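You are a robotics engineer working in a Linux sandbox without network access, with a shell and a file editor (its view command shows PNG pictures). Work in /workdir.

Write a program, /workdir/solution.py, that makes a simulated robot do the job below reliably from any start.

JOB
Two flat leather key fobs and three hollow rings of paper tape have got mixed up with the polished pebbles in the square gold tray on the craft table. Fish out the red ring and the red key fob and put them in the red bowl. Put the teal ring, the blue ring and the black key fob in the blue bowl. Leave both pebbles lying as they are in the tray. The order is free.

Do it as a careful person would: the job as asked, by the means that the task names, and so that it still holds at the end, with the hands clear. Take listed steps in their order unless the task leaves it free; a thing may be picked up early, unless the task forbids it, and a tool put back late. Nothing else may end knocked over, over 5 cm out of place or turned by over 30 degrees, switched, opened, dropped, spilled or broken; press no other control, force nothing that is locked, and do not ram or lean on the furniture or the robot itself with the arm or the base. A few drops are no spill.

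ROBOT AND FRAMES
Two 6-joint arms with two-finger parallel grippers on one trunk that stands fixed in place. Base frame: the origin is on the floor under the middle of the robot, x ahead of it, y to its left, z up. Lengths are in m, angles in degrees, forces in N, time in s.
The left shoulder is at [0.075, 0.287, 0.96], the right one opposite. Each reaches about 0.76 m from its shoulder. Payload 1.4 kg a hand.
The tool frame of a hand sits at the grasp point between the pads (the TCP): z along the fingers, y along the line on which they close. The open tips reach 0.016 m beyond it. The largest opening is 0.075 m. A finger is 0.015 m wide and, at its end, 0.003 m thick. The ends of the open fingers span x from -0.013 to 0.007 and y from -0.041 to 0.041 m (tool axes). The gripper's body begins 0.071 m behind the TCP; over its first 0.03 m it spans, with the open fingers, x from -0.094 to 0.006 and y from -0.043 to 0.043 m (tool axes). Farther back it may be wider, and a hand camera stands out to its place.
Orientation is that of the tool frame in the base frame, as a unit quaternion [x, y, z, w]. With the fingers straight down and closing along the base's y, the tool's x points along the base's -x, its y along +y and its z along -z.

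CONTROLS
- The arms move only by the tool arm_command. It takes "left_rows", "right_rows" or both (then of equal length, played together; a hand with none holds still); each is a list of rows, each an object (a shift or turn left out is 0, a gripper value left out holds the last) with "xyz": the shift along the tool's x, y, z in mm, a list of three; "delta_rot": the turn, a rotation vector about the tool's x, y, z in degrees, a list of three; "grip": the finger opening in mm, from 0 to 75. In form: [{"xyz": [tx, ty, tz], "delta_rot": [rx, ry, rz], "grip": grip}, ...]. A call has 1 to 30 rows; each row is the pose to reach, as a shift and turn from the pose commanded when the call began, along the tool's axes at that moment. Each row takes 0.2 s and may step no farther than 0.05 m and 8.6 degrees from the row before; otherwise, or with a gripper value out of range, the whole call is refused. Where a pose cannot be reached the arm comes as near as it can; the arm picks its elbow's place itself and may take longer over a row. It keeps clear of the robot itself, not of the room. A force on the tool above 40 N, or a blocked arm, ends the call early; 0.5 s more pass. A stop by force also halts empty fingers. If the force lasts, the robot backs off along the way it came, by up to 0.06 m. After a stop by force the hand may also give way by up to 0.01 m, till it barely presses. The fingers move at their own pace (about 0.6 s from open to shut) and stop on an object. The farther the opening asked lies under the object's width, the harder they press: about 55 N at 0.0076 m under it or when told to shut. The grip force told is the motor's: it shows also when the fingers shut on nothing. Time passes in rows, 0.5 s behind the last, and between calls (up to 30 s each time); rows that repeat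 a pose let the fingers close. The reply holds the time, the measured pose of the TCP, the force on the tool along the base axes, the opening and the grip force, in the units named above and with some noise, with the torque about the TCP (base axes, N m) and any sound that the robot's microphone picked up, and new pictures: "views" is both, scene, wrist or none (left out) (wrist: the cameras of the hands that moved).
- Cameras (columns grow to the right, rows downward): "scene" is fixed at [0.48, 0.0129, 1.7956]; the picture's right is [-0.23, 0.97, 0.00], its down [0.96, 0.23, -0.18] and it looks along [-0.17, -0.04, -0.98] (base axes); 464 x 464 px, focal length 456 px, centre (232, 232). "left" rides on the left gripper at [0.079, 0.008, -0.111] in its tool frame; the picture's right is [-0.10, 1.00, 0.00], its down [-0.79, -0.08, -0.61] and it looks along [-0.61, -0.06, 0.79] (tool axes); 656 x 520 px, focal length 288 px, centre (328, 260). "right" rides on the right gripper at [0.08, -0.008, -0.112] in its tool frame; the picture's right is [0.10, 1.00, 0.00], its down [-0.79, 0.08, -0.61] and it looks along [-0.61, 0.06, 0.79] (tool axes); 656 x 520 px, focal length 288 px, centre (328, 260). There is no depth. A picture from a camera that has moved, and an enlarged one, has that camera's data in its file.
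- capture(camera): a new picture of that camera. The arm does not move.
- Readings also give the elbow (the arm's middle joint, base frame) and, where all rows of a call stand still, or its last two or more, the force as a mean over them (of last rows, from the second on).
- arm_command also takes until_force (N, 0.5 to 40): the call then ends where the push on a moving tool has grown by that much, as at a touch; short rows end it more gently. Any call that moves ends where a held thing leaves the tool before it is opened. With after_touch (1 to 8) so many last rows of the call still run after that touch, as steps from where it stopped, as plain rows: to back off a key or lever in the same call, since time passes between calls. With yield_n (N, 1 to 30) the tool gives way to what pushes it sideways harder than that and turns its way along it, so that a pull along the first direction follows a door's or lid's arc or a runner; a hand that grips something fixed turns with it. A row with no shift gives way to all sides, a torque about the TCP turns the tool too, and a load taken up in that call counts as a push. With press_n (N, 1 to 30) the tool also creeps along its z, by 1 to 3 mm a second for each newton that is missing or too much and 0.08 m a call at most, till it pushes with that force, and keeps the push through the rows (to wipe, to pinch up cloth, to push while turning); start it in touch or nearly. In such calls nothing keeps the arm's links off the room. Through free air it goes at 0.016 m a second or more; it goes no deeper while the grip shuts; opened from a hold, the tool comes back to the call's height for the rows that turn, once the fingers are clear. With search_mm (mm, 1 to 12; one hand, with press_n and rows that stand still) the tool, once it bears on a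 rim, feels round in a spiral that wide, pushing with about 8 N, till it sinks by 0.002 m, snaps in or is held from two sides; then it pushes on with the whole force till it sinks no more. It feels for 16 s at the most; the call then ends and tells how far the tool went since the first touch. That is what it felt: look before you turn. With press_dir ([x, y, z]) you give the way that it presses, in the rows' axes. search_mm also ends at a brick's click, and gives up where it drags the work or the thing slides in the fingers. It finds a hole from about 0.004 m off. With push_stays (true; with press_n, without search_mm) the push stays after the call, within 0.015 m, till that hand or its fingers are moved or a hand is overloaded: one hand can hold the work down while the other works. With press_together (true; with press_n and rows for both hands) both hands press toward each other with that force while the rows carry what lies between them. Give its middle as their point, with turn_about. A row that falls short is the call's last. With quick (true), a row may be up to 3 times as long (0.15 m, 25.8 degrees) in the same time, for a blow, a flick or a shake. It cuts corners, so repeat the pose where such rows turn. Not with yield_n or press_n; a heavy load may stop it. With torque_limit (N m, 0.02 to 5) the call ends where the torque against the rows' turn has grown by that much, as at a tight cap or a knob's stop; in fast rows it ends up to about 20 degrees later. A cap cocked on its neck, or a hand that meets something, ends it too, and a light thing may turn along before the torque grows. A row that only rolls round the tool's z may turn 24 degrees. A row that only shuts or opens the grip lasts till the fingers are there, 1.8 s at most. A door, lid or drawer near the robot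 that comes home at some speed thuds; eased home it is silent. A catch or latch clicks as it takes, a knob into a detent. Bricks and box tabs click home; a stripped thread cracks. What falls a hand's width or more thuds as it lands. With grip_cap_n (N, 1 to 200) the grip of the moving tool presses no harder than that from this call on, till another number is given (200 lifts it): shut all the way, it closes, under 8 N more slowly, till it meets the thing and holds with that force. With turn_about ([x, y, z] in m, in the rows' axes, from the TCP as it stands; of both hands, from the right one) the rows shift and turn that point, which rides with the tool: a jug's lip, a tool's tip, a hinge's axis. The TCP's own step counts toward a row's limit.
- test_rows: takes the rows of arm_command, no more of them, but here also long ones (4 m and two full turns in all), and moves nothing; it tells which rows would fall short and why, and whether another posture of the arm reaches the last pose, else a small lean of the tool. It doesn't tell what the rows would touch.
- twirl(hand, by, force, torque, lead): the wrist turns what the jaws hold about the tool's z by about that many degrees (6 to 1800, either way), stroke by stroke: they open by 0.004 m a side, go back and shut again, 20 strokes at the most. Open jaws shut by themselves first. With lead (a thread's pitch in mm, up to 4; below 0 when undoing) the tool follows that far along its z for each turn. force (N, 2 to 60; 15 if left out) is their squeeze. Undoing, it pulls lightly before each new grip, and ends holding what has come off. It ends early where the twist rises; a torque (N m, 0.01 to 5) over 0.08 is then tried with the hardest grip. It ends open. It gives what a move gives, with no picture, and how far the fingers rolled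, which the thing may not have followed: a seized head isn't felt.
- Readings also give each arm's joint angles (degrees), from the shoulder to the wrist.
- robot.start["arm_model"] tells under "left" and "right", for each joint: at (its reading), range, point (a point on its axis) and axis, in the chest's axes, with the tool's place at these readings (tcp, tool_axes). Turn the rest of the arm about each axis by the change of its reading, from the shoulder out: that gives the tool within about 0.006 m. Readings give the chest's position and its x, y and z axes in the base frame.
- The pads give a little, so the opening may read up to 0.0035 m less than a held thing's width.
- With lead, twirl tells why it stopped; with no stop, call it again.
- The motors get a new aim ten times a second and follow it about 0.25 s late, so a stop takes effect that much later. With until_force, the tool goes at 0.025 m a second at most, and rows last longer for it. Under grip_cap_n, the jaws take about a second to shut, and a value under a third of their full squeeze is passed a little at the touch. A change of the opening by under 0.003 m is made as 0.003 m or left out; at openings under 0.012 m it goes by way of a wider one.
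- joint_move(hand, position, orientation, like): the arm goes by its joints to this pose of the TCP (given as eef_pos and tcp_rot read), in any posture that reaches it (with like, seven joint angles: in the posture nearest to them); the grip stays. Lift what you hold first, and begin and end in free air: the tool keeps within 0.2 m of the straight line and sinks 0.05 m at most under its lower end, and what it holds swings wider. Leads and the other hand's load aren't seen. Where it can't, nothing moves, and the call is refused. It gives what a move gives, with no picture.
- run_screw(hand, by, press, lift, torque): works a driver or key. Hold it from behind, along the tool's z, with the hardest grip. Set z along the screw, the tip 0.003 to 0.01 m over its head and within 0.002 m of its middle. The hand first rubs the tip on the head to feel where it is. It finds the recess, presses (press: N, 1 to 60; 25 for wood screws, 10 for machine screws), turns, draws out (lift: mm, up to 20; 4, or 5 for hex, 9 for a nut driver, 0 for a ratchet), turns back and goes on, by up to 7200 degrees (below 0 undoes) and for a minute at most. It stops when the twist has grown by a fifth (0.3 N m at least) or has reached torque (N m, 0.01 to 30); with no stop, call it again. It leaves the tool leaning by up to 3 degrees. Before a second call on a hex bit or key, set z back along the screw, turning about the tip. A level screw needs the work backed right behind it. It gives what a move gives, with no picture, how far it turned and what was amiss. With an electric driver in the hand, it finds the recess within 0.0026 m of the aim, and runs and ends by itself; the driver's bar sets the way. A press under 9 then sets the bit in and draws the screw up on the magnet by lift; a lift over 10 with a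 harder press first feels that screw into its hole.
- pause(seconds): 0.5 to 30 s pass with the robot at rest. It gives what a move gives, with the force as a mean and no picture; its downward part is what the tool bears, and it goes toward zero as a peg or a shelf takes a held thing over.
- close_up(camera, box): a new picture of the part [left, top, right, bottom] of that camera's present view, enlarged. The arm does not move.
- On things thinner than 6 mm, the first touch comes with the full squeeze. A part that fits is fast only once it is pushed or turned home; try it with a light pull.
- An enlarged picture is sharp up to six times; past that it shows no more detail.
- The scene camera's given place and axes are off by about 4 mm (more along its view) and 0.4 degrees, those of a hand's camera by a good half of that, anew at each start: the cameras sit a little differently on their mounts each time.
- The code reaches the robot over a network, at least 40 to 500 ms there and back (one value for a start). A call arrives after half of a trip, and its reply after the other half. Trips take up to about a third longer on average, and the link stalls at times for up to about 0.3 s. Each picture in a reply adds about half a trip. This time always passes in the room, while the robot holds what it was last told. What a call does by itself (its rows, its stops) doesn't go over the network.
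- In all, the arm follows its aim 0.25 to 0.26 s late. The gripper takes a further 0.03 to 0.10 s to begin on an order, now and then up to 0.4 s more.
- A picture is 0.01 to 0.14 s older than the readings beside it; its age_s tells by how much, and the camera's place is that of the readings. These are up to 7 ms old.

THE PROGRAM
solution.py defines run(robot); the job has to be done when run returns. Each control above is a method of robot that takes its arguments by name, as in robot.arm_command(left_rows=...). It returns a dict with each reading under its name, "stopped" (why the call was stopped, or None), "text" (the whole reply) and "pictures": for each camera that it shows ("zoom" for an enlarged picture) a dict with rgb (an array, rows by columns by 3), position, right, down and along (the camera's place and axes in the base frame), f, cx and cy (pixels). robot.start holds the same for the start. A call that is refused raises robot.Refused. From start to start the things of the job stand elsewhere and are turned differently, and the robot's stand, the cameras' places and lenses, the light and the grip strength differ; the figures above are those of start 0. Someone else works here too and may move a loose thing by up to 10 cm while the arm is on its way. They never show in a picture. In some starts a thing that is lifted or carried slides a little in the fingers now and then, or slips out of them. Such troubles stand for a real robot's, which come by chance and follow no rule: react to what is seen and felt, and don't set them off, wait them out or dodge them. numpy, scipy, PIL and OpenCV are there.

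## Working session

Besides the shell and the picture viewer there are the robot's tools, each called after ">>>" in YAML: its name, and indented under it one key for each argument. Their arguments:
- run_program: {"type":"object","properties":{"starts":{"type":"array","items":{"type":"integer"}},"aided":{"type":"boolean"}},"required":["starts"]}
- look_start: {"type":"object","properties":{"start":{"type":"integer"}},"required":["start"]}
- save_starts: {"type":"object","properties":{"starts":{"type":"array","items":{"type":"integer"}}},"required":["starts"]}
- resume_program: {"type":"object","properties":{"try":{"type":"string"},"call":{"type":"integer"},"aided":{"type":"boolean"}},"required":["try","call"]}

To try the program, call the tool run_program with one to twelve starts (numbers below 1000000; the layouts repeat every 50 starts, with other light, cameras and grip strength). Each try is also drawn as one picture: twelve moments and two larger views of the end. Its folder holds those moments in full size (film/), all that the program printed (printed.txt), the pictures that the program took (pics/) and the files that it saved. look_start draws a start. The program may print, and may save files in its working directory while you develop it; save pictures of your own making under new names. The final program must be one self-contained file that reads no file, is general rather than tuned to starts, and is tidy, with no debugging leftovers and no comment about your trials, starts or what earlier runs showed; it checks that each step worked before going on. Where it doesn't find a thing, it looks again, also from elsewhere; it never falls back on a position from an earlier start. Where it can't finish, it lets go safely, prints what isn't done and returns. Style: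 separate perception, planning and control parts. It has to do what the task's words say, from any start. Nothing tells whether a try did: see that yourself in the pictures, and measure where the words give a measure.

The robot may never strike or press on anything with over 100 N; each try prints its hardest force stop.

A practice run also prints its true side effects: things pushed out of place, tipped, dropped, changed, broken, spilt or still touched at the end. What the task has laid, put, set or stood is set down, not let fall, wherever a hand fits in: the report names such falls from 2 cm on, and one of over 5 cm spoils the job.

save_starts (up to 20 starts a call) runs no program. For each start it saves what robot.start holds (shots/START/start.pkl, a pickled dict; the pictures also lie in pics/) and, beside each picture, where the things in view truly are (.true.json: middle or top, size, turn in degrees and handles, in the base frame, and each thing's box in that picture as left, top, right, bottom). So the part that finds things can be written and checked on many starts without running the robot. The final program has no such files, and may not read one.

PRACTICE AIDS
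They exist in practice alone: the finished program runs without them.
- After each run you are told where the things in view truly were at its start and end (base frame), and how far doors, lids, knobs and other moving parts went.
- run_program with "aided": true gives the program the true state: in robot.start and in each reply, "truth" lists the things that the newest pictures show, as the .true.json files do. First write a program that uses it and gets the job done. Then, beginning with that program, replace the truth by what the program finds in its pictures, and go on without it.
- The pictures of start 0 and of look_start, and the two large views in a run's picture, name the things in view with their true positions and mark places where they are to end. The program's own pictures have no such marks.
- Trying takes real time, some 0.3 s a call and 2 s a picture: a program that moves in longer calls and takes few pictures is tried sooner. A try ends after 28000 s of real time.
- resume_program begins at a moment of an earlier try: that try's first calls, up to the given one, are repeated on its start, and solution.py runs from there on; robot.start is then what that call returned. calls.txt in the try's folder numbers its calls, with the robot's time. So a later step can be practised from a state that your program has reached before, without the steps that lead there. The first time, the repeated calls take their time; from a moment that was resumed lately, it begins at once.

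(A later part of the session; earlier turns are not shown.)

View /workdir/view/w0.png

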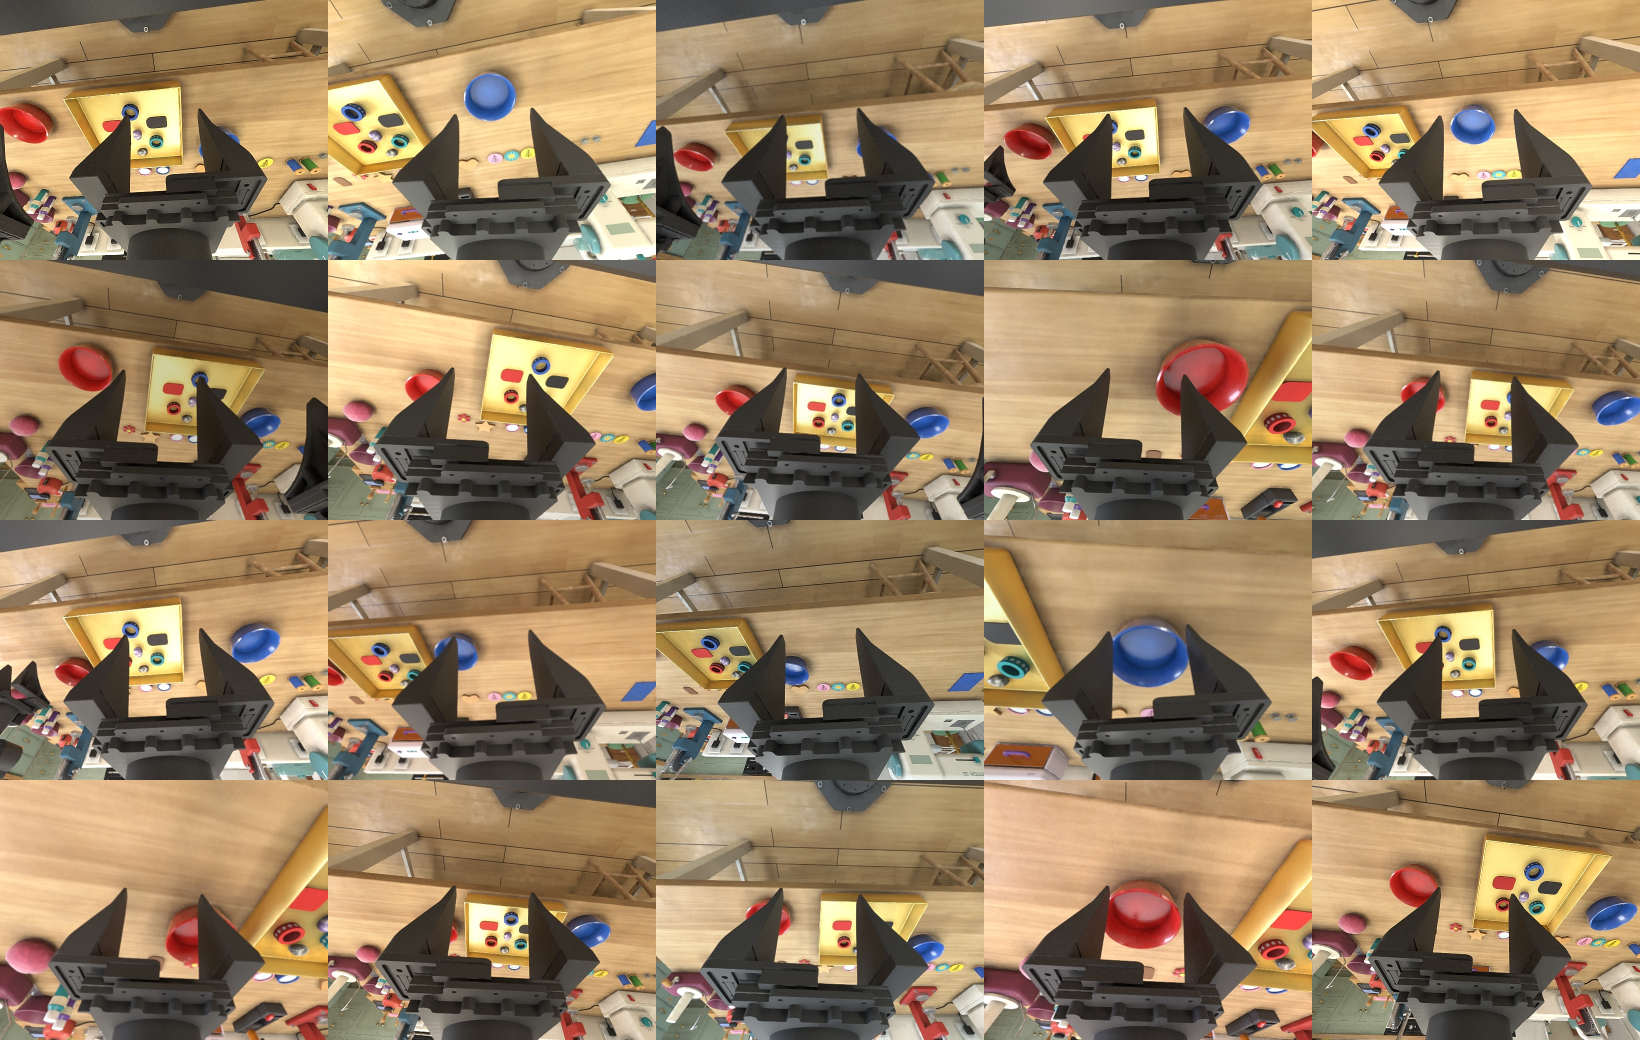

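```bash
cd /workdir; cat > shape1.py <<'EOF'
import pickle,numpy as np,cv2
from scipy.optimize import least_squares
from scipy.spatial.transform import Rotation as Rot
from scipy import ndimage as ni
L=pickle.load(open('runs/002_start0/log.pkl','rb'))
p=[r for t,r in L if t=='zoom'][0]['pictures']['zoom']
def proj(p,X):
    d=np.asarray(X)-p['position']; z=d@p['along']
    return np.stack([p['cx']+p['f']*(d@p['right'])/z,p['cy']+p['f']*(d@p['down'])/z],-1)
def rect(p,c,z,half=0.05,res=0.0001):
    g=np.arange(-half,half,res)+res/2
    X=np.stack(np.broadcast_arrays(c[0]+g[:,None],c[1]+g[None,:],z),-1)
    u=(proj(p,X)-0.5).astype(np.float32)
    return cv2.remap(p['rgb'],u[...,0],u[...,1],cv2.INTER_CUBIC),g
ims=[]
for c,z in (((0.405,0.065),0.8075),((0.405,-0.065),0.8075),((0.36,0),0.82)):
    c=np.array(c)+[-0.005,-0.002]
    im,g=rect(p,c,z,0.04); ims.append(im)
    m=(im[...,1]<160).astype(np.uint8)
    cs,h=cv2.findContours(m,cv2.RETR_CCOMP,cv2.CHAIN_APPROX_NONE)
    for cc in sorted(cs,key=cv2.contourArea)[::-1][:2]:
        if cv2.contourArea(cc)<1e4: continue
        r=cv2.minAreaRect(cc); print(r,cv2.contourArea(cc), 2*np.sqrt(cv2.contourArea(cc)/np.pi))
        if z<0.81: print(((cv2.approxPolyDP(cc,2,True)[:,0]-r[0])/10).round(1).tolist())
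cv2.imwrite('view/a.png',cv2.resize(np.hstack(ims)[...,::-1],None,fx=.7,fy=.7))
EOF
python3 shape1.py
```

```text
((378.5, 401.5), (397.0, 595.0), 90.0) 220129.5 529.4124898061804
[[-27.0, -12.6], [-29.0, -8.6], [-29.8, -3.4], [-29.8, 4.0], [-29.2, 9.2], [-28.2, 11.0], [-27.8, 12.6], [-26.8, 14.0], [-23.4, 17.2], [-19.2, 19.2], [-12.6, 19.8], [-10.8, 19.6], [2.8, 19.6], [4.0, 19.8], [5.2, 19.6], [23.2, 19.6], [26.2, 18.4], [27.4, 17.4], [29.4, 14.2], [29.8, 10.4], [29.8, -11.8], [29.0, -15.0], [28.0, -16.6], [26.6, -18.0], [24.0, -19.4], [23.2, -19.4], [21.8, -19.8], [20.4, -19.6], [12.6, -19.8], [11.2, -19.6], [9.6, -19.8], [8.2, -19.6], [-14.0, -19.8], [-15.6, -19.2], [-18.0, -19.0], [-20.8, -18.0], [-21.8, -17.2], [-22.8, -16.8], [-24.0, -15.8]]
((381.5, 403.5), (397.0, 597.0), 90.0) 221215.5 530.7168006652525
[[-27.6, -11.8], [-29.0, -8.4], [-29.8, -3.0], [-29.8, 3.8], [-29.2, 9.4], [-27.0, 13.8], [-24.0, 16.8], [-18.8, 19.4], [-17.8, 19.2], [-14.6, 19.8], [-4.6, 19.8], [-3.4, 19.6], [-2.4, 19.8], [11.6, 19.8], [12.8, 19.6], [14.4, 19.8], [21.8, 19.8], [24.6, 19.2], [26.2, 18.6], [28.2, 16.6], [29.0, 15.4], [29.8, 11.4], [29.6, -13.0], [29.0, -15.2], [26.2, -18.4], [23.8, -19.4], [21.6, -19.8], [20.4, -19.6], [19.0, -19.8], [17.4, -19.6], [15.6, -19.8], [14.0, -19.6], [5.2, -19.8], [4.2, -19.6], [2.4, -19.8], [1.0, -19.6], [-6.2, -19.6], [-8.0, -19.8], [-9.2, -19.4], [-11.0, -19.8], [-12.2, -19.6], [-14.8, -19.8], [-20.0, -18.4], [-22.6, -17.0], [-25.2, -14.8]]
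((384.4559020996094, 410.6015625), (453.37432861328125, 441.8153991699219), 78.48616790771484) 157636.5 448.0056087747613
((397.34320068359375, 419.8507080078125), (262.041259765625, 284.298583984375), 20.65890884399414) 58741.5 273.4812620949753
```

View /workdir/view/a.png

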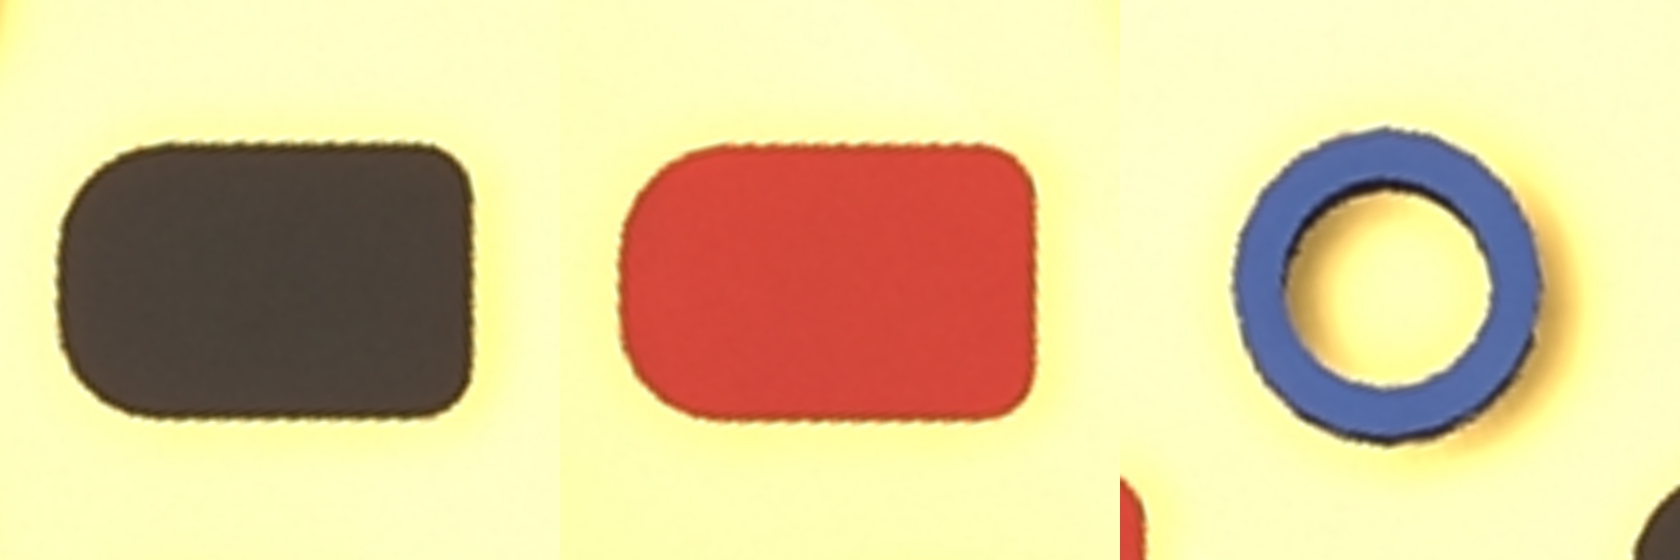

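```bash
cd /workdir; cat > dev.py <<'EOF'
import numpy as np, cv2, pickle
from scipy.spatial.transform import Rotation as Rot
from scipy.optimize import least_squares
from scipy import ndimage as ni
Z=np.array([0,0,1.])
def rv(v): return Rot.from_rotvec(v).as_matrix()
class Cam:
    def __init__(s,p):
        s.rgb=p['rgb']; s.t=np.array(p['position'],float)
        s.R=Rot.from_matrix(np.column_stack([p['right'],p['down'],p['along']])).as_matrix()
        s.f=p['f']; s.c=np.array([p['cx'],p['cy']])-0.5
    def moved(s,pivot,x):
        import copy
        o=copy.copy(s); E=rv(x[3:6]); o.R=E@s.R; o.t=pivot+x[:3]+E@(s.t-pivot); return o
    def proj(s,X):
        q=(np.asarray(X)-s.t)@s.R
        return s.c+s.f*q[...,:2]/np.maximum(q[...,2:],1e-3)
    def back(s,u,z):
        u=np.asarray(u,float); d=np.concatenate([(u-s.c)/s.f,np.ones(u.shape[:-1]+(1,))],-1)@s.R.T
        return s.t+d*((z-s.t[2])/d[...,2:])
def rrect(hx,hy,radii,n=64):
    P=[]
    for (sx,sy),r,a0 in zip(((1,1),(-1,1),(-1,-1),(1,-1)),radii,(0,90,180,270)):
        a=np.radians(a0+np.linspace(0,90,16)); P.append(np.c_[sx*(hx-r)+r*np.cos(a),sy*(hy-r)+r*np.sin(a)])
    P=np.vstack(P); P=np.vstack([P,P[:1]]); s=np.r_[0,np.cumsum(np.linalg.norm(np.diff(P,axis=0),axis=1))]
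    k=np.linspace(0,s[-1],n,endpoint=False); f=lambda k:np.c_[np.interp(k%s[-1],s,P[:,0]),np.interp(k%s[-1],s,P[:,1])]
    T=f(k+2e-4)-f(k-2e-4); T/=np.linalg.norm(T,axis=1)[:,None]
    return f(k),np.c_[T[:,1],-T[:,0]]
FOB=rrect(.03,.02,(.008,.016,.016,.008))
a=np.linspace(0,2*np.pi,48,endpoint=False); CIRC=np.c_[np.cos(a),np.sin(a)]
def edges(kind,c,yaw,eye):
    if kind=='fob': P,N=FOB; h=.00175
    else: P,N=CIRC*.0219,CIRC; h=.008
    R=rv(Z*yaw); P=np.c_[P,np.zeros(len(P))]@R.T+c; N=np.c_[N,np.zeros(len(N))]@R.T
    vis=((eye-P)*N).sum(1)>0
    P[:,2]+=np.where(vis,-h,h)
    return P,N
def search(cam,img,P,N,reach):
    u=cam.proj(P); t=cam.proj(P+1e-4*np.cross(Z,N))-u; n=np.c_[t[:,1],-t[:,0]]; n/=np.linalg.norm(n,axis=1)[:,None]
    n*=np.sign(((cam.proj(P+1e-4*N)-u)*n).sum(1))[:,None]
    s=np.arange(-reach-2,reach+2.01,.5)
    q=(u[:,None]+s[None,:,None]*n[:,None]).astype(np.float32)
    prof=cv2.remap(img,q[...,0],q[...,1],cv2.INTER_LINEAR,borderValue=np.nan)
    g=ni.gaussian_filter1d(prof,1.5,axis=1,order=1)[:,3:-3]; s=s[3:-3]
    ok=np.isfinite(g).all(1); g=np.nan_to_num(g)
    k=np.clip(g.argmax(1),1,len(s)-2); i=np.arange(len(k))
    a,b,c=g[i,k-1],g[i,k],g[i,k+1]
    ok&=(b>4)&(b>=a)&(b>=c)
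    off=s[k]+.25*(a-c)/np.minimum(a-2*b+c,-1e-6)
    return u+off[:,None]*n,n,ok
def blobs(rgb):
    R,G,B=rgb.astype(float).transpose(2,0,1)
    return dict(red=(R>2*G)&(R>2*B)&(R>60),blue=(B>1.3*G)&(B>1.4*R)&(B>40),teal=(G>1.4*R)&(B>1.3*R)&(B<1.3*G)&(G>40),black=(np.maximum(R,G)<100)&(R<1.5*B)&(B<1.3*R)&(G<1.3*R))
def fit(cam,pivot,things,x0=None,use=None,draw=None):
    img=np.minimum(cam.rgb[...,0],cam.rgb[...,1]).astype(np.float32)
    x=np.zeros(7) if x0 is None else x0.copy()
    sig=np.array([.01]*3+[.07]*3+[.3])
    z=cam.f/288
    for reach in ((22,14,8,4,3,3) if x0 is None else (4,3,3)):
        c=cam.moved(pivot,x); M=[]
        for j,(kind,ce,yaw) in enumerate(things):
            if use is not None and j not in use: continue
            P,N=edges(kind,ce,yaw,c.t); q,n,ok=search(c,img,P,N,reach*z if reach>4 else reach); M.append((P[ok],q[ok],n[ok]))
        P,q,n=(np.vstack(m) for m in zip(*M))
        def res(x): return np.r_[((cam.moved(pivot,x).proj(P)-q)*n).sum(1)+x[6], x/sig*.5]
        r=least_squares(res,x,loss='cauchy',f_scale=max(.4,reach/6),x_scale=sig); x=r.x
    e=res(x)[:-7]
    if draw is not None:
        for u,ee in zip(cam.moved(pivot,x).proj(P),e): cv2.circle(draw,tuple(np.round(u*16).astype(int)),12,(0,255,0) if abs(ee)<.7 else (255,0,255),-1,cv2.LINE_AA,4)
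    return x,np.median(abs(e)),(abs(e)<.7).sum()
def truth_things(tr):
    out=[]
    tray=[t for t in tr if 'tray' in t['name']][0]
    for t in tr:
        if np.abs(np.array(t['centre'])-tray['centre'])[:2].max()>.13: continue
        c=np.array(t['centre'])
        if 'tape' in t['name']: out.append(('ring',np.r_[c[:2],.812],0))
        if 'fob' in t['name']: out.append(('fob',np.r_[c[:2],.80575],np.radians(t['yaw']-90)))
    return out
EOF
cat > t1.py <<'EOF'
from dev import *
L=pickle.load(open('runs/002_start0/log.pkl','rb'))
th=truth_things(L[0][1]['truth']); ims=[]
np.set_printoptions(suppress=True,linewidth=200)
for tag,r in L:
    for h in ('left','right'):
        if h in r['pictures']:
            cam=Cam(r['pictures'][h]); d=cam.rgb.copy(); p=np.array(r[h+'_eef_pos'])
            x,e,n=fit(cam,p,th,draw=d); ims.append(d)
            print(tag,h,p,(x[:3]*1000).round(1),np.degrees(x[3:6]).round(2),x[6].round(2),e.round(2),n)
ims=ims[2:]
cv2.imwrite('view/a.png',np.vstack([np.hstack([i[:330,60:560] for i in ims[k:k+4]]) for k in (0,4,8)])[...,::-1])
EOF
python3 t1.py
```

```text
start left [0.2528 0.0997 1.0317] [-6.   1.5  6.2] [ 0.76 -0.38 -0.23] -0.2 0.15 197
start right [ 0.2458 -0.1169  1.0324] [-1.9 -4.2 -1.2] [0.35 1.58 3.06] -0.36 0.12 182
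h2 left [0.3926 0.0926 0.9832] [-4.7  2.3  6.8] [ 0.7  -0.15 -0.11] -0.2 0.17 272
h2 left [0.4042 0.0646 0.898 ] [-4.8  2.5  6.9] [ 0.73 -0.22 -0.17] -0.28 0.21 247
h2 left [0.4052 0.0648 0.8494] [-5.   2.3  7. ] [ 0.77 -0.2  -0.2 ] -0.37 0.27 232
rot90 left [0.4091 0.0665 0.8996] [-1.9 -4.3  7.1] [ 1.01 -0.16 -0.21] -0.03 0.18 172
rot-90 left [0.4077 0.063  0.8834] [2.5 7.4 6.4] [ 0.77 -0.14 -0.1 ] -0.22 0.17 221
shut left [0.4049 0.0645 0.9202] [-5.7  1.3  6.1] [ 0.84 -0.01 -0.4 ] -0.23 0.2 255
g50 left [0.4042 0.0651 0.9199] [-5.4  0.9  6.2] [ 0.75 -0.14 -0.42] -0.23 0.2 270
h2 right [ 0.3926 -0.0928  0.984 ] [-1.2 -5.2 -2.4] [0.74 1.49 2.83] -0.39 0.14 270
h2 right [ 0.4042 -0.0646  0.898 ] [-0.2 -5.6 -2. ] [0.71 1.59 2.84] -0.46 0.17 246
h2 right [ 0.4051 -0.0655  0.8491] [-1.1 -4.8 -1.9] [0.58 1.56 2.99] -0.54 0.23 231
rot90 right [ 0.4073 -0.0626  0.8881] [ 2.1 -7.3 -4.2] [0.1  1.79 2.76] -0.42 0.15 226
rot-90 right [ 0.4071 -0.0661  0.8963] [-1.8 -0.8 -2.5] [0.01 1.24 3.15] -0.2 0.18 166
shut right [ 0.4071 -0.0654  0.9202] [-0.7 -5.4 -2.4] [0.59 1.54 2.81] -0.44 0.16 255
g50 right [ 0.404  -0.0652  0.92  ] [-0.2 -5.7 -2.3] [0.62 1.57 2.85] -0.42 0.16 268
```

View /workdir/view/a.png

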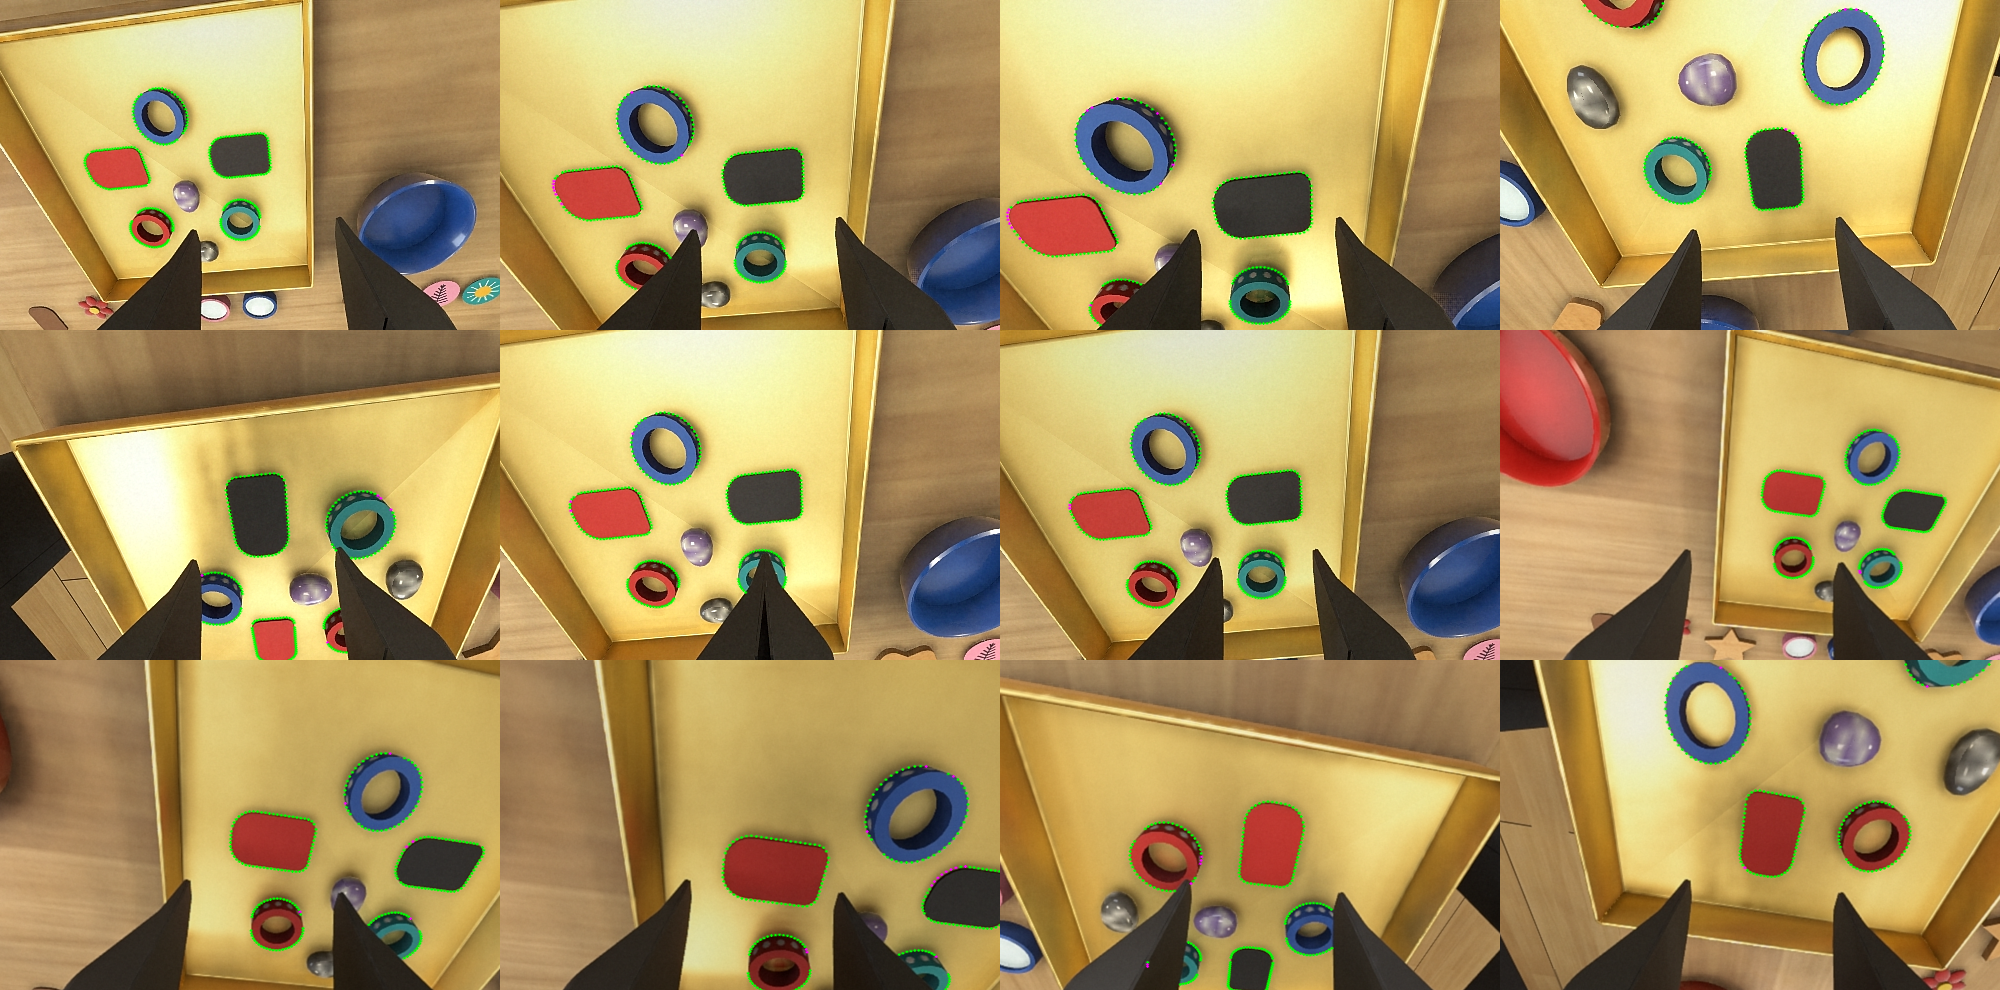

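```bash
cd /workdir; cat > t2.py <<'EOF'
from dev import *
import json
L=pickle.load(open('runs/002_start0/log.pkl','rb'))
th=truth_things(L[0][1]['truth']); ims=[]
np.set_printoptions(suppress=True,linewidth=200)
for tag,r in L[5:]:
    for h in ('left','right'):
        if h in r['pictures'] and tag!='shut':
            cam=Cam(r['pictures'][h]); p=np.array(r[h+'_eef_pos'])
            x,e,n=fit(cam,p,th)
            s=''
            for j in range(5):
                try:
                    y,e,n=fit(cam,p,th,x0=x,use=[j]); s+=' | %s %s %4.1f'%(th[j][0],np.degrees(y[3:5]-x[3:5]).round(1),(y[2]-x[2])*1e3)
                except Exception as ex: s+=' | -'
            print(tag,h,s)
print('tips')
T={'left':[],'right':[]}
for i in range(20):
    s=pickle.load(open(f'shots/{i}/start.pkl','rb')); o=''
    tr=json.load(open(f'shots/{i}/pics/000_scene.true.json'))['things']
    for h in ('left','right'):
        cam=Cam(s['pictures'][h]); p=np.array(s[h+'_eef_pos']); Rt=Rot.from_quat(s[h+'_tcp_rot']).as_matrix()
        m=(cam.rgb.max(2)<95).astype(np.uint8); m[:200]=0
        n,lab=cv2.connectedComponents(m); m=lab==lab[480,330]
        tips=[]
        for a,b in ((235,280),(380,420)):
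            ys,xs=np.nonzero(m[:,a:b]); k=ys<=ys.min()+1; tips+=[xs[k].mean()+a,ys.min()]
        T[h].append(tips)
        x,e,n=fit(cam,p,truth_things(tr))
        o+=f'{h} {np.round(tips,1)} {((cam.t-p)@Rt*1000).round(1)} err {(x[:3]*1e3).round(0)} {np.degrees(x[3:6]).round(1)} {n} '
    print(i,o)
for h in T: print(h,np.median(T[h],0),np.std(T[h],0))
EOF
python3 t2.py
```

```text
h2 left  | ring [-0.9 -0.5] -3.8 | ring [-0.2 -0.9] -1.7 | ring [-0.7  0. ] -2.4 | fob [ 1.  -1.1]  1.7 | fob [-0.4  0.7]  1.7
h2 left  | ring [-1.1  0.2] -2.2 | ring [ 0.3 -1.3] -1.7 | ring [-0.8  0. ] -1.4 | fob [ 1.3 -1.8]  0.8 | fob [-0.3  0.4]  2.0
h2 left  | ring [-1.7 -0.6] -6.0 | ring [ 0.3 -0.5] -0.4 | ring [-1.1 -0. ] -1.4 | fob [ 0.9 -1.6]  1.0 | fob [-0.2  0.2]  2.2
rot90 left  | ring [-0.3 -0.4]  0.0 | ring [ 0.3 -2.1] -3.3 | ring [-0.6 -0.5] -1.2 | fob [ 0.8 -0.6]  0.9 | fob [-1.   0.2] -7.1
rot-90 left  | ring [-1.6 -0.2] -5.5 | ring [-1.  -0.6] -1.1 | ring [-2.7 -0.1] -5.6 | fob [-1.2  1.6]  0.5 | fob [-1.3  0.7] -2.6
g50 left  | ring [-0.6 -0.9] -2.7 | ring [-0.4 -1.6] -2.2 | ring [-0.   0.3] -1.2 | fob [ 0.9 -2. ]  0.8 | fob [-0.   0.5]  3.1
h2 right  | ring [-0.6 -0.5]  2.6 | ring [ 0.3 -0.7]  2.1 | ring [-0.8  0.6]  2.5 | fob [ 0.2 -1. ]  3.2 | fob [ 0.1 -2. ]  2.3
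h2 right  | ring [-0.1 -0.8]  1.0 | ring [ 0.5 -0.7]  0.5 | ring [ 0.8 -0.7]  0.0 | fob [ 0.2 -1. ]  2.7 | fob [ 0.4 -2.2]  1.6
h2 right  | ring [-0.1 -0.5]  0.6 | ring [-0.2 -1.1]  0.8 | ring [ 1.3 -0.6] -0.7 | fob [ 0.2 -0.7]  1.9 | fob [ 0.2 -1.9]  1.4
rot90 right  | ring [ 1.5 -1.3] -1.8 | ring [ 2.3 -0.6] -6.6 | ring [ 0.7 -0.2]  1.5 | fob [ 0.6 -0.5]  2.2 | fob [ 0.7 -0.6]  1.8
rot-90 right  | ring [-0.7 -1.3] -1.1 | ring [-0.1  0.1]  4.2 | ring [-0.  -0.4]  0.5 | fob [-0.  -1.2]  2.5 | fob [-0.3  2.2]  2.0
g50 right  | ring [-0.1 -0.7]  1.1 | ring [ 0.3 -0.7]  1.4 | ring [-1.   0.1]  1.7 | fob [ 0.2 -1.1]  2.6 | fob [ 0.3 -2.2]  2.0
tips
0 left [250.5 221.  398.7 217. ] [  78.1    8.8 -110.6] err [-6.  1.  6.] [ 0.8 -0.4 -0.2] 197 right [246. 219. 401. 232.] [  80.    -6.8 -112.3] err [-2. -4. -1.] [0.3 1.6 3.1] 182 
1 left [277.4 486.  419.  469. ] [  79.8    8.8 -111.8] err [ 1. -1.  0.] [ 2.7 -1.6 -3.6] 254 right [248.5 215.  404.2 228. ] [  80.8   -7.4 -112.3] err [ 4. -2. -2.] [-1.  -0.8  3.2] 229 
2 left [253.  229.  405.3 217. ] [  80.6    8.2 -111.7] err [-6. -6. -0.] [-0.9 -2.4 -0.8] 121 right [257.3 215.  406.  227. ] [  80.5   -8.7 -112.4] err [ 2. -8.  1.] [-3.   0.1  1. ] 240 
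3 left [247.5 228.  402.6 214. ] [  79.     6.8 -111.7] err [ 1.  4. -1.] [ 2.6 -1.5  0.9] 149 right [247.4 216.  401.3 229. ] [  78.4   -7.6 -112.6] err [ 12. -12. -19.] [ 3.7  1.7 -0.5] 74 
4 left [277.8 486.  389.8 475. ] [  81.     7.6 -112. ] err [-1. -4.  0.] [-2.4 -1.  -0.6] 219 right [251.9 221.  405.  233. ] [  80.4   -8.8 -112.5] err [-2. -3. -3.] [0.1 1.5 0.6] 129 
5 left [251.7 217.  401.6 216. ] [  78.9    8.4 -111.9] err [-5. -4.  1.] [-0.4 -2.2 -0.7] 208 right [249.9 216.  403.5 229. ] [  80.    -6.8 -112.5] err [ -91. -117.   -5.] [  8.4 -14.4   0.6] 24 
6 left [259.4 225.  404.  220. ] [  79.5    6.2 -111.6] err [-4.  0.  2.] [-1.7 -0.8  0.9] 220 right [251.8 211.  409.  225. ] [  78.    -8.6 -112.5] err [ 5. -4. -5.] [-3.  -1.2 -0.2] 237 
7 left [250.2 229.  403.7 216. ] [  79.8    8.9 -111.8] err [ -4. -77. -55.] [ 4.7 -8.6  4. ] 33 right [249.3 216.  408.2 229. ] [  80.6   -7.7 -112.5] err [ 5. -4. -2.] [-0.2  2.1 -3.9] 129 
8 left [248.3 223.  396.2 208. ] [  79.5    7.4 -111.5] err [ 93.  50. 103.] [  9.7  12.  -17.1] 24 right [246.  211.  407.5 225. ] [  78.5   -7.9 -112.3] err [  1.  40. -14.] [-6.8 -7.9 -2.5] 50 
9 left [253.2 224.  403.5 218. ] [  80.5    7.3 -111.5] err [-4. -0.  1.] [-0.9  0.1  0. ] 196 right [253.3 214.  401.5 227. ] [  79.5   -9.4 -112.5] err [-4.  4.  3.] [-0.1 -3.8  1.1] 261 
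10 left [257.    0.  399.5   0. ] [  80.     7.3 -111.7] err [  8.  -4. -20.] [ 0.1 -1.8 -0.8] 68 right [246.7 212.  404.  226. ] [  79.7   -8.8 -112.5] err [ 20. -15. -27.] [4.7 1.  3.6] 77 
11 left [250.  228.  404.8 216. ] [  78.3    7.3 -111.8] err [-4.  7.  1.] [ 1.9  0.5 -1.6] 112 right [255.3 214.  405.7 227. ] [  78.2   -7.4 -112.6] err [-7.  2.  1.] [ 2.  -1.4 -1.9] 243 
12 left [247.3 222.  403.6 208. ] [  79.3    6.9 -112. ] err [ 3.  4. -1.] [ 0.9 -0.  -2.5] 159 right [248.3 217.  401.  230. ] [  78.1   -7.9 -112.7] err [-1. -3.  1.] [-1.4  0.4  3.3] 161 
13 left [250.5 231.  404.  218. ] [  80.5    8.6 -111.5] err [ 3.  9. -1.] [ 3.   2.2 -1.2] 153 right [252.7 220.  405.1 232. ] [  81.    -8.5 -112.6] err [ 14. -26.  -6.] [5.4 7.2 5.4] 58 
14 left [257.    0.  399.5   0. ] [  79.2    9.  -111.8] err [ 3. -4. -2.] [-1.4  1.1 -0.5] 207 right [253.5 221.  404.5 234. ] [  80.3   -6.9 -112.4] err [-3. -2.  2.] [ 0.2 -0.1  1.3] 164 
15 left [241.8 222.  407.  212. ] [  79.1    6.6 -111.8] err [ 1.  5. -0.] [1.4 1.8 1.7] 185 right [255.  216.  405.8 228. ] [  77.9   -7.9 -112.7] err [ 35.   1. -41.] [ 3.9 -6.1  6.4] 38 
16 left [250.5 227.  404.7 213. ] [  80.     8.4 -111.7] err [ 2.  5. -0.] [ 2.6  0.8 -2.9] 187 right [247.2 214.  395.6 226. ] [  80.7   -8.2 -112.4] err [-1.  3.  5.] [2.6 1.3 1.4] 175 
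17 left [257.    0.  399.5   0. ] [  80.4    7.9 -111.9] err [-1.  1. -1.] [-0.8 -0.8 -2.7] 232 right [248.3 219.  409.  232. ] [  80.1   -8.8 -112.4] err [  40. -157.   24.] [18.2 13.4  9.1] 74 
18 left [254.2 228.  404.5 215. ] [  78.1    7.7 -111.7] err [-4.  0.  3.] [ 0.5 -1.6 -1.6] 214 right [252.8 217.  400.3 229. ] [  77.9   -6.8 -112.5] err [-4. -6.  1.] [-1.4  0.9  0.9] 218 
19 left [254.8 231.  408.5 219. ] [  80.7    7.2 -111.9] err [ 1.  7. -2.] [2.1 2.9 1.9] 146 right [254.3 212.  406.9 225. ] [  80.    -9.  -112.4] err [ 69. -60. -54.] [10.9  4.1 14.9] 72 
left [252.33333333 226.         403.63333333 216.        ] [  8.68489591 119.86086726   5.46164255 116.21982404]
right [250.83766234 216.         404.75       228.5       ] [3.3430922  3.00998339 3.28467638 2.70693554]
numpy/_core/fromnumeric.py:3860: RuntimeWarning: Mean of empty slice.
  return _methods._mean(a, axis=axis, dtype=dtype,
numpy/_core/_methods.py:144: RuntimeWarning: invalid value encountered in scalar divide
  ret = ret.dtype.type(ret / rcount)
```

```bash
cd /workdir; cat > kin.py <<'EOF'
import numpy as np, pickle
from scipy.spatial.transform import Rotation as Rot
def rv(v): return Rot.from_rotvec(v).as_matrix()
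class Kin:
    def __init__(s,start,h):
        m=start['arm_model'][h]; k=[i for i,a in enumerate(m['axis']) if any(a)]
        s.k=k
        C=np.array(start['chest axes']).T; o=np.array(start['chest position'])
        s.q0=np.radians(m['at'])[k]; s.lim=np.radians(m['range'])[k]
        s.P=np.array(m['point'])[k]@C.T+o; s.A=np.array(m['axis'])[k]@C.T; s.A/=np.linalg.norm(s.A,axis=1)[:,None]
        s.p=C@m['tcp']+o; s.R=C@Rot.from_matrix(np.array(m['tool_axes']).T).as_matrix()
    def fk(s,q):
        n=len(q); R=np.tile(np.eye(3),(n,1,1)); t=np.zeros((n,3)); A=[];P=[]
        for j in range(6):
            A.append(R@s.A[j]); P.append(R@s.P[j]+t)
            R=R@rv(np.outer(q[:,j]-s.q0[j],s.A[j])); t=P[-1]-R@s.P[j]
        p=R@s.p+t; A=np.stack(A,2); P=np.stack(P,2)
        return p,R@s.R,np.concatenate([np.cross(A,p[:,:,None]-P,axis=1),.2*A],1)
    def ik(s,p,R):
        n=len(R); p=np.broadcast_to(p,(n,3)); q=np.tile(np.radians([0,45,70,60,90,0.]),(n,1))
        d=p-s.P[0]; az=np.arctan2(d[:,1],d[:,0]); q[:,0]=az*s.A[0,2]
        _,R0,_=s.fk(q); M=R0.transpose(0,2,1)@R
        q[:,5]=np.arctan2(M[:,1,0]-M[:,0,1],M[:,0,0]+M[:,1,1])*np.sign(s.A[5]@s.R[:,2])
        for _ in range(25):
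            a,B,J=s.fk(q); e=np.c_[p-a,.2*Rot.from_matrix(R@B.transpose(0,2,1)).as_rotvec()]
            dq=np.linalg.solve(J.transpose(0,2,1)@J+1e-4*np.eye(6),J.transpose(0,2,1)@e[:,:,None])[...,0]
            q=q+np.clip(dq,-.4,.4); q[:,2]=np.maximum(q[:,2],np.radians(20))
        ok=np.linalg.norm(e,axis=1)<1e-3
        return q,ok
def tool(yaw,lean):
    return Rot.from_euler('ZY',np.c_[yaw,180-np.asarray(lean)],degrees=True).as_matrix()
if __name__=='__main__':
    np.set_printoptions(suppress=True,linewidth=200,precision=3)
    L=pickle.load(open('runs/002_start0/log.pkl','rb'))
    K={h:Kin(L[0][1],h) for h in ('left','right')}
    for tag,r in L[::5]:
        if 'clock' not in r: continue
        for h in K:
            q=np.radians(r[h+'_joint angles'])[K[h].k]; p,R,_=K[h].fk(q[None])
            Rr=Rot.from_quat(r[h+'_tcp_rot']).as_matrix()
            qq,ok=K[h].ik(np.array(r[h+'_eef_pos']),Rr[None])
            print(tag,h,((p[0]-r[h+'_eef_pos'])*1e3).round(1),Rot.from_matrix(R[0]@Rr.T).as_rotvec(degrees=True).round(2),np.degrees(qq[0]-q).round(1),ok)
    print(tool([0],[20]))
    k=K['left']
    for tgt in ([.575,.005],[.505,.015],[.594,.171],[.36,0],[.62,-.06],[.36,.29]):
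        print(tgt,'min lean by yaw')
        yaws=np.arange(-165,181,15); leans=np.arange(0,46,5); Y,Le=np.meshgrid(yaws,leans,indexing='ij')
        R=tool(Y.ravel(),Le.ravel()); good=True
        for z in (.815,.89):
            q,ok=k.ik(np.r_[tgt,z],R); good=good&ok&(q[:,2]>np.radians(32))&((q>k.lim[:,0]+.07)&(q<k.lim[:,1]-.07)).all(1)
        good=good.reshape(Y.shape)
        print({int(y):int(leans[g.argmax()]) for y,g in zip(yaws,good) if g.any()})
EOF
time python3 kin.py
```

```text
start left [ 0.1  0.1 -0.4] [0.07 0.02 0.01] [-0. -0. -0.  0. -0. -0.] [ True]
start right [ 0.2 -0.3  0.1] [ 0.04 -0.11  0.01] [ 0.   0.1 -0.1  0.1 -0.   0. ] [ True]
h left [ 0.3  0.2 -0.2] [0.02 0.08 0.11] [ 0.1 -0.1  0.1 -0.1  0.  -0. ] [ True]
h right [-0.  -0.2 -0.4] [-0.06 -0.03 -0.08] [ 0.   0.  -0.1  0.1 -0.  -0.1] [ True]
h2 left [-0.2 -0.3 -0.3] [-0.01  0.05 -0.09] [-0.  -0.1  0.  -0.   0.   0. ] [ True]
h2 right [ 0.1 -0.3 -0.3] [-0.08 -0.01 -0.08] [ 0.   0.  -0.1  0.1 -0.1 -0.1] [ True]
rot90 left [ 0.1 -0.1 -0.3] [-0.01  0.07  0.11] [ 0.  -0.1  0.  -0.   0.  -0.1] [ True]
rot90 right [ 0.2 -0.3  0.1] [-0.1  -0.11 -0.08] [ 0.   0.  -0.   0.1 -0.1 -0.1] [ True]
rot0 left [ 0.3 -0.2  0.1] [ 0.03 -0.03 -0.01] [-0.  -0.1  0.2 -0.1 -0.  -0. ] [ True]
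rot0 right [-0.1 -0.4 -0.5] [-0.08  0.1   0.02] [ 0.  -0.1 -0.1  0.  -0.1  0. ] [ True]
h2 left [-0.1 -0.3  0.2] [ 0.06 -0.03 -0.03] [-0.1  0.1 -0.   0.  -0.  -0.1] [ True]
h2 right [ 0.3 -0.   0. ] [ 0.07 -0.1   0.06] [ 0.   0.1 -0.1  0.1  0.   0.1] [ True]
rot0 left [ 0.1 -0.1 -0.3] [ 0.08  0.1  -0.03] [-0.1 -0.1 -0.   0.  -0.1 -0.1] [ True]
rot0 right [ 0.4 -0.2 -0.3] [-0.04 -0.02  0.02] [ 0.  -0.1  0.1  0.  -0.   0. ] [ True]
shut left [ 0.1 -0.2 -0.1] [ 0.01  0.02 -0.03] [-0.1 -0.   0.  -0.  -0.  -0. ] [ True]
shut right [ 0.6 -0.2 -0.4] [ 0.06 -0.07 -0.14] [ 0.1  0.  -0.1  0.2  0.  -0.1] [ True]
[[[-0.94   0.     0.342]
  [ 0.     1.     0.   ]
  [-0.342  0.    -0.94 ]]]
[0.575, 0.005] min lean by yaw
{-75: 45, -60: 40, -45: 35, -30: 35, -15: 35, 0: 35, 15: 45}
[0.505, 0.015] min lean by yaw
{-105: 40, -90: 25, -75: 20, -60: 20, -45: 20, -30: 20, -15: 20, 0: 20, 15: 25, 30: 30}
[0.594, 0.171] min lean by yaw
{-75: 40, -60: 30, -45: 25, -30: 25, -15: 25, 0: 25, 15: 25, 30: 30, 45: 35}
[0.36, 0] min lean by yaw
{-150: 0, -135: 0, -120: 0, -105: 0, -90: 0, -75: 0, -60: 0, -45: 0, -30: 0, -15: 0, 0: 0, 15: 0, 30: 0, 45: 0, 60: 0}
[0.62, -0.06] min lean by yaw
{}
[0.36, 0.29] min lean by yaw
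{-120: 0, -105: 0, -90: 0, -75: 0, -60: 0, -45: 0, -30: 0, -15: 0, 0: 0, 15: 0, 30: 0, 45: 0, 60: 0, 75: 0, 90: 0, 105: 0}
real	0m0.835s
user	0m0.960s
sys	0m0.064s
```

```bash
cd /workdir; cat > base_x.py <<'EOF'
import numpy as np, pickle, time
from scipy.spatial.transform import Rotation as Rot
np.set_printoptions(suppress=True,linewidth=200)
LOG=[]
def rec(tag,r):
    LOG.append((tag,r)); return r
def pose(r,h): return np.array(r[h+'_eef_pos']), Rot.from_quat(r[h+'_tcp_rot'])
def tool(yaw,lean): return Rot.from_euler('ZY',[yaw,180-lean],degrees=True)
DOWN=tool(0,0)
def rows_to(p0,R0,p1,R1,grip=None,step=0.03,hold=1):
    d=R0.inv().apply(p1-p0); rv=(R0.inv()*R1).as_rotvec(degrees=True)
    n=int(max(1,np.ceil(np.linalg.norm(d)/step),np.ceil(np.linalg.norm(rv)/7)))
    rows=[dict(xyz=list(d*1000*k/n),delta_rot=list(rv*k/n)) for k in range(1,n+1)]
    rows+= [dict(rows[-1]) for _ in range(hold)]
    if grip is not None:
        for r in rows: r['grip']=grip
    return rows
class H:
    def __init__(s,robot):
        s.robot=robot; s.r=robot.start; s.cmd={h:pose(s.r,h) for h in ('left','right')}
    def go(s,h,p,R=None,views='none',tag='',grip=None,step=.03,hold=1,**kw):
        p0,R0=s.cmd[h]; p=np.array(p,float); R=R0 if R is None else R
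        s.r=rec(tag,s.robot.arm_command(**{h+'_rows':rows_to(p0,R0,p,R,grip,step,hold)},views=views,**kw))
        p1,R1=pose(s.r,h); s.cmd[h]=(p,R)
        extra={k:v for k,v in s.r.items() if k not in s.robot.start and 'allow' not in k}
        if s.r['stopped'] or 'out of reach' in s.r['text']: s.cmd[h]=(p1,R1)
        print(tag,h,'t',s.r['clock'],'cmd',p.round(4),'err',np.round((p1-p)*1000,1),'rot',np.round((R1*R.inv()).as_rotvec(degrees=True),2),'F',s.r[h+'_force'],'gap',s.r[h+'_finger_gap'],s.r[h+'_gripper_force'],s.r['stopped'],extra)
    def by(s,h,d,**kw): s.go(h,s.cmd[h][0]+np.array(d),**kw)
    def zoom(s,cam,X,half,tag='zoom'):
        p=s.robot.start['pictures'][cam]; d=np.array(X)-p['position']; z=d@p['along']
        u,v=p['cx']+p['f']*(d@p['right'])/z,p['cy']+p['f']*(d@p['down'])/z
        rec(tag,s.robot.close_up(camera=cam,box=[int(u-half),int(v-half),int(u+half),int(v+half)]))
EOF
cat base_x.py > solution.py; cat >> solution.py <<'EOF'
def run(robot):
    a=H(robot); rec('start',robot.start)
    for h,sg in (('left',1),('right',-1)):
        a.go(h,[0.28,sg*0.36,1.0],tag='park')
    a.zoom('scene',[.494,.244,.82],40,'bowlz')
    a.zoom('scene',[.359,-.287,.82],40,'bowlz')
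    h='left'
    a.go(h,[.55,.1,1.1],tool(-20,85),tag='fwd')
    R=tool(-20,85)*Rot.from_euler('z',90,degrees=True)
    a.go(h,[.55,.1,1.1],R,tag='side',grip=0)
    a.zoom('scene',np.array([.55,.1,1.1])+R.apply([0,0,-.03]),45,'side')
    a.zoom('scene',np.array([.55,.1,1.1])+R.apply([0,0,-.09]),110,'side')
    a.go(h,[.55,.1,1.1],tool(-20,85),tag='fwd',grip=50)
    a.zoom('scene',np.array([.55,.1,1.1])+R.apply([0,0,-.03]),50,'front')
    a.go(h,[.45,.24,.92],tool(0,20),tag='bowl',views='wrist',grip=75)
    a.go(h,[.494,.244,.88],tool(0,10),tag='bowl',views='wrist')
    a.go(h,[.40,.244,.88],tool(0,35),tag='bowl',views='wrist')
    a.go(h,[.35,.075,.90],tool(-30,0),tag='over',grip=50)
    for lean in (0,15,30):
        x=.345 if lean<30 else .35
        a.go(h,[x,.075,.87],tool(-30,lean),tag='lean')
        a.go(h,[x,.075,.83],tag='low',views='wrist')
        for k in range(8):
            a.by(h,[0,0,-.004],tag='down%d'%lean,views='wrist' if k in (5,7) else 'none')
        for k in range(4):
            a.by(h,[0,0,.005],tag='up')
        a.go(h,[x,.075,.87],tag='up')
    a.go(h,[x,.075,.84],tag='low')
    a.go(h,[x,.075,.79],tag='until',until_force=4,step=.004,views='wrist')
    a.by(h,[0,0,0],tag='still')
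    a.by(h,[0,0,0.02],tag='up')
    a.by(h,[0,0,0.05],tag='up')
    pickle.dump(LOG,open('log.pkl','wb'))
EOF
```

```text
(no output)
```

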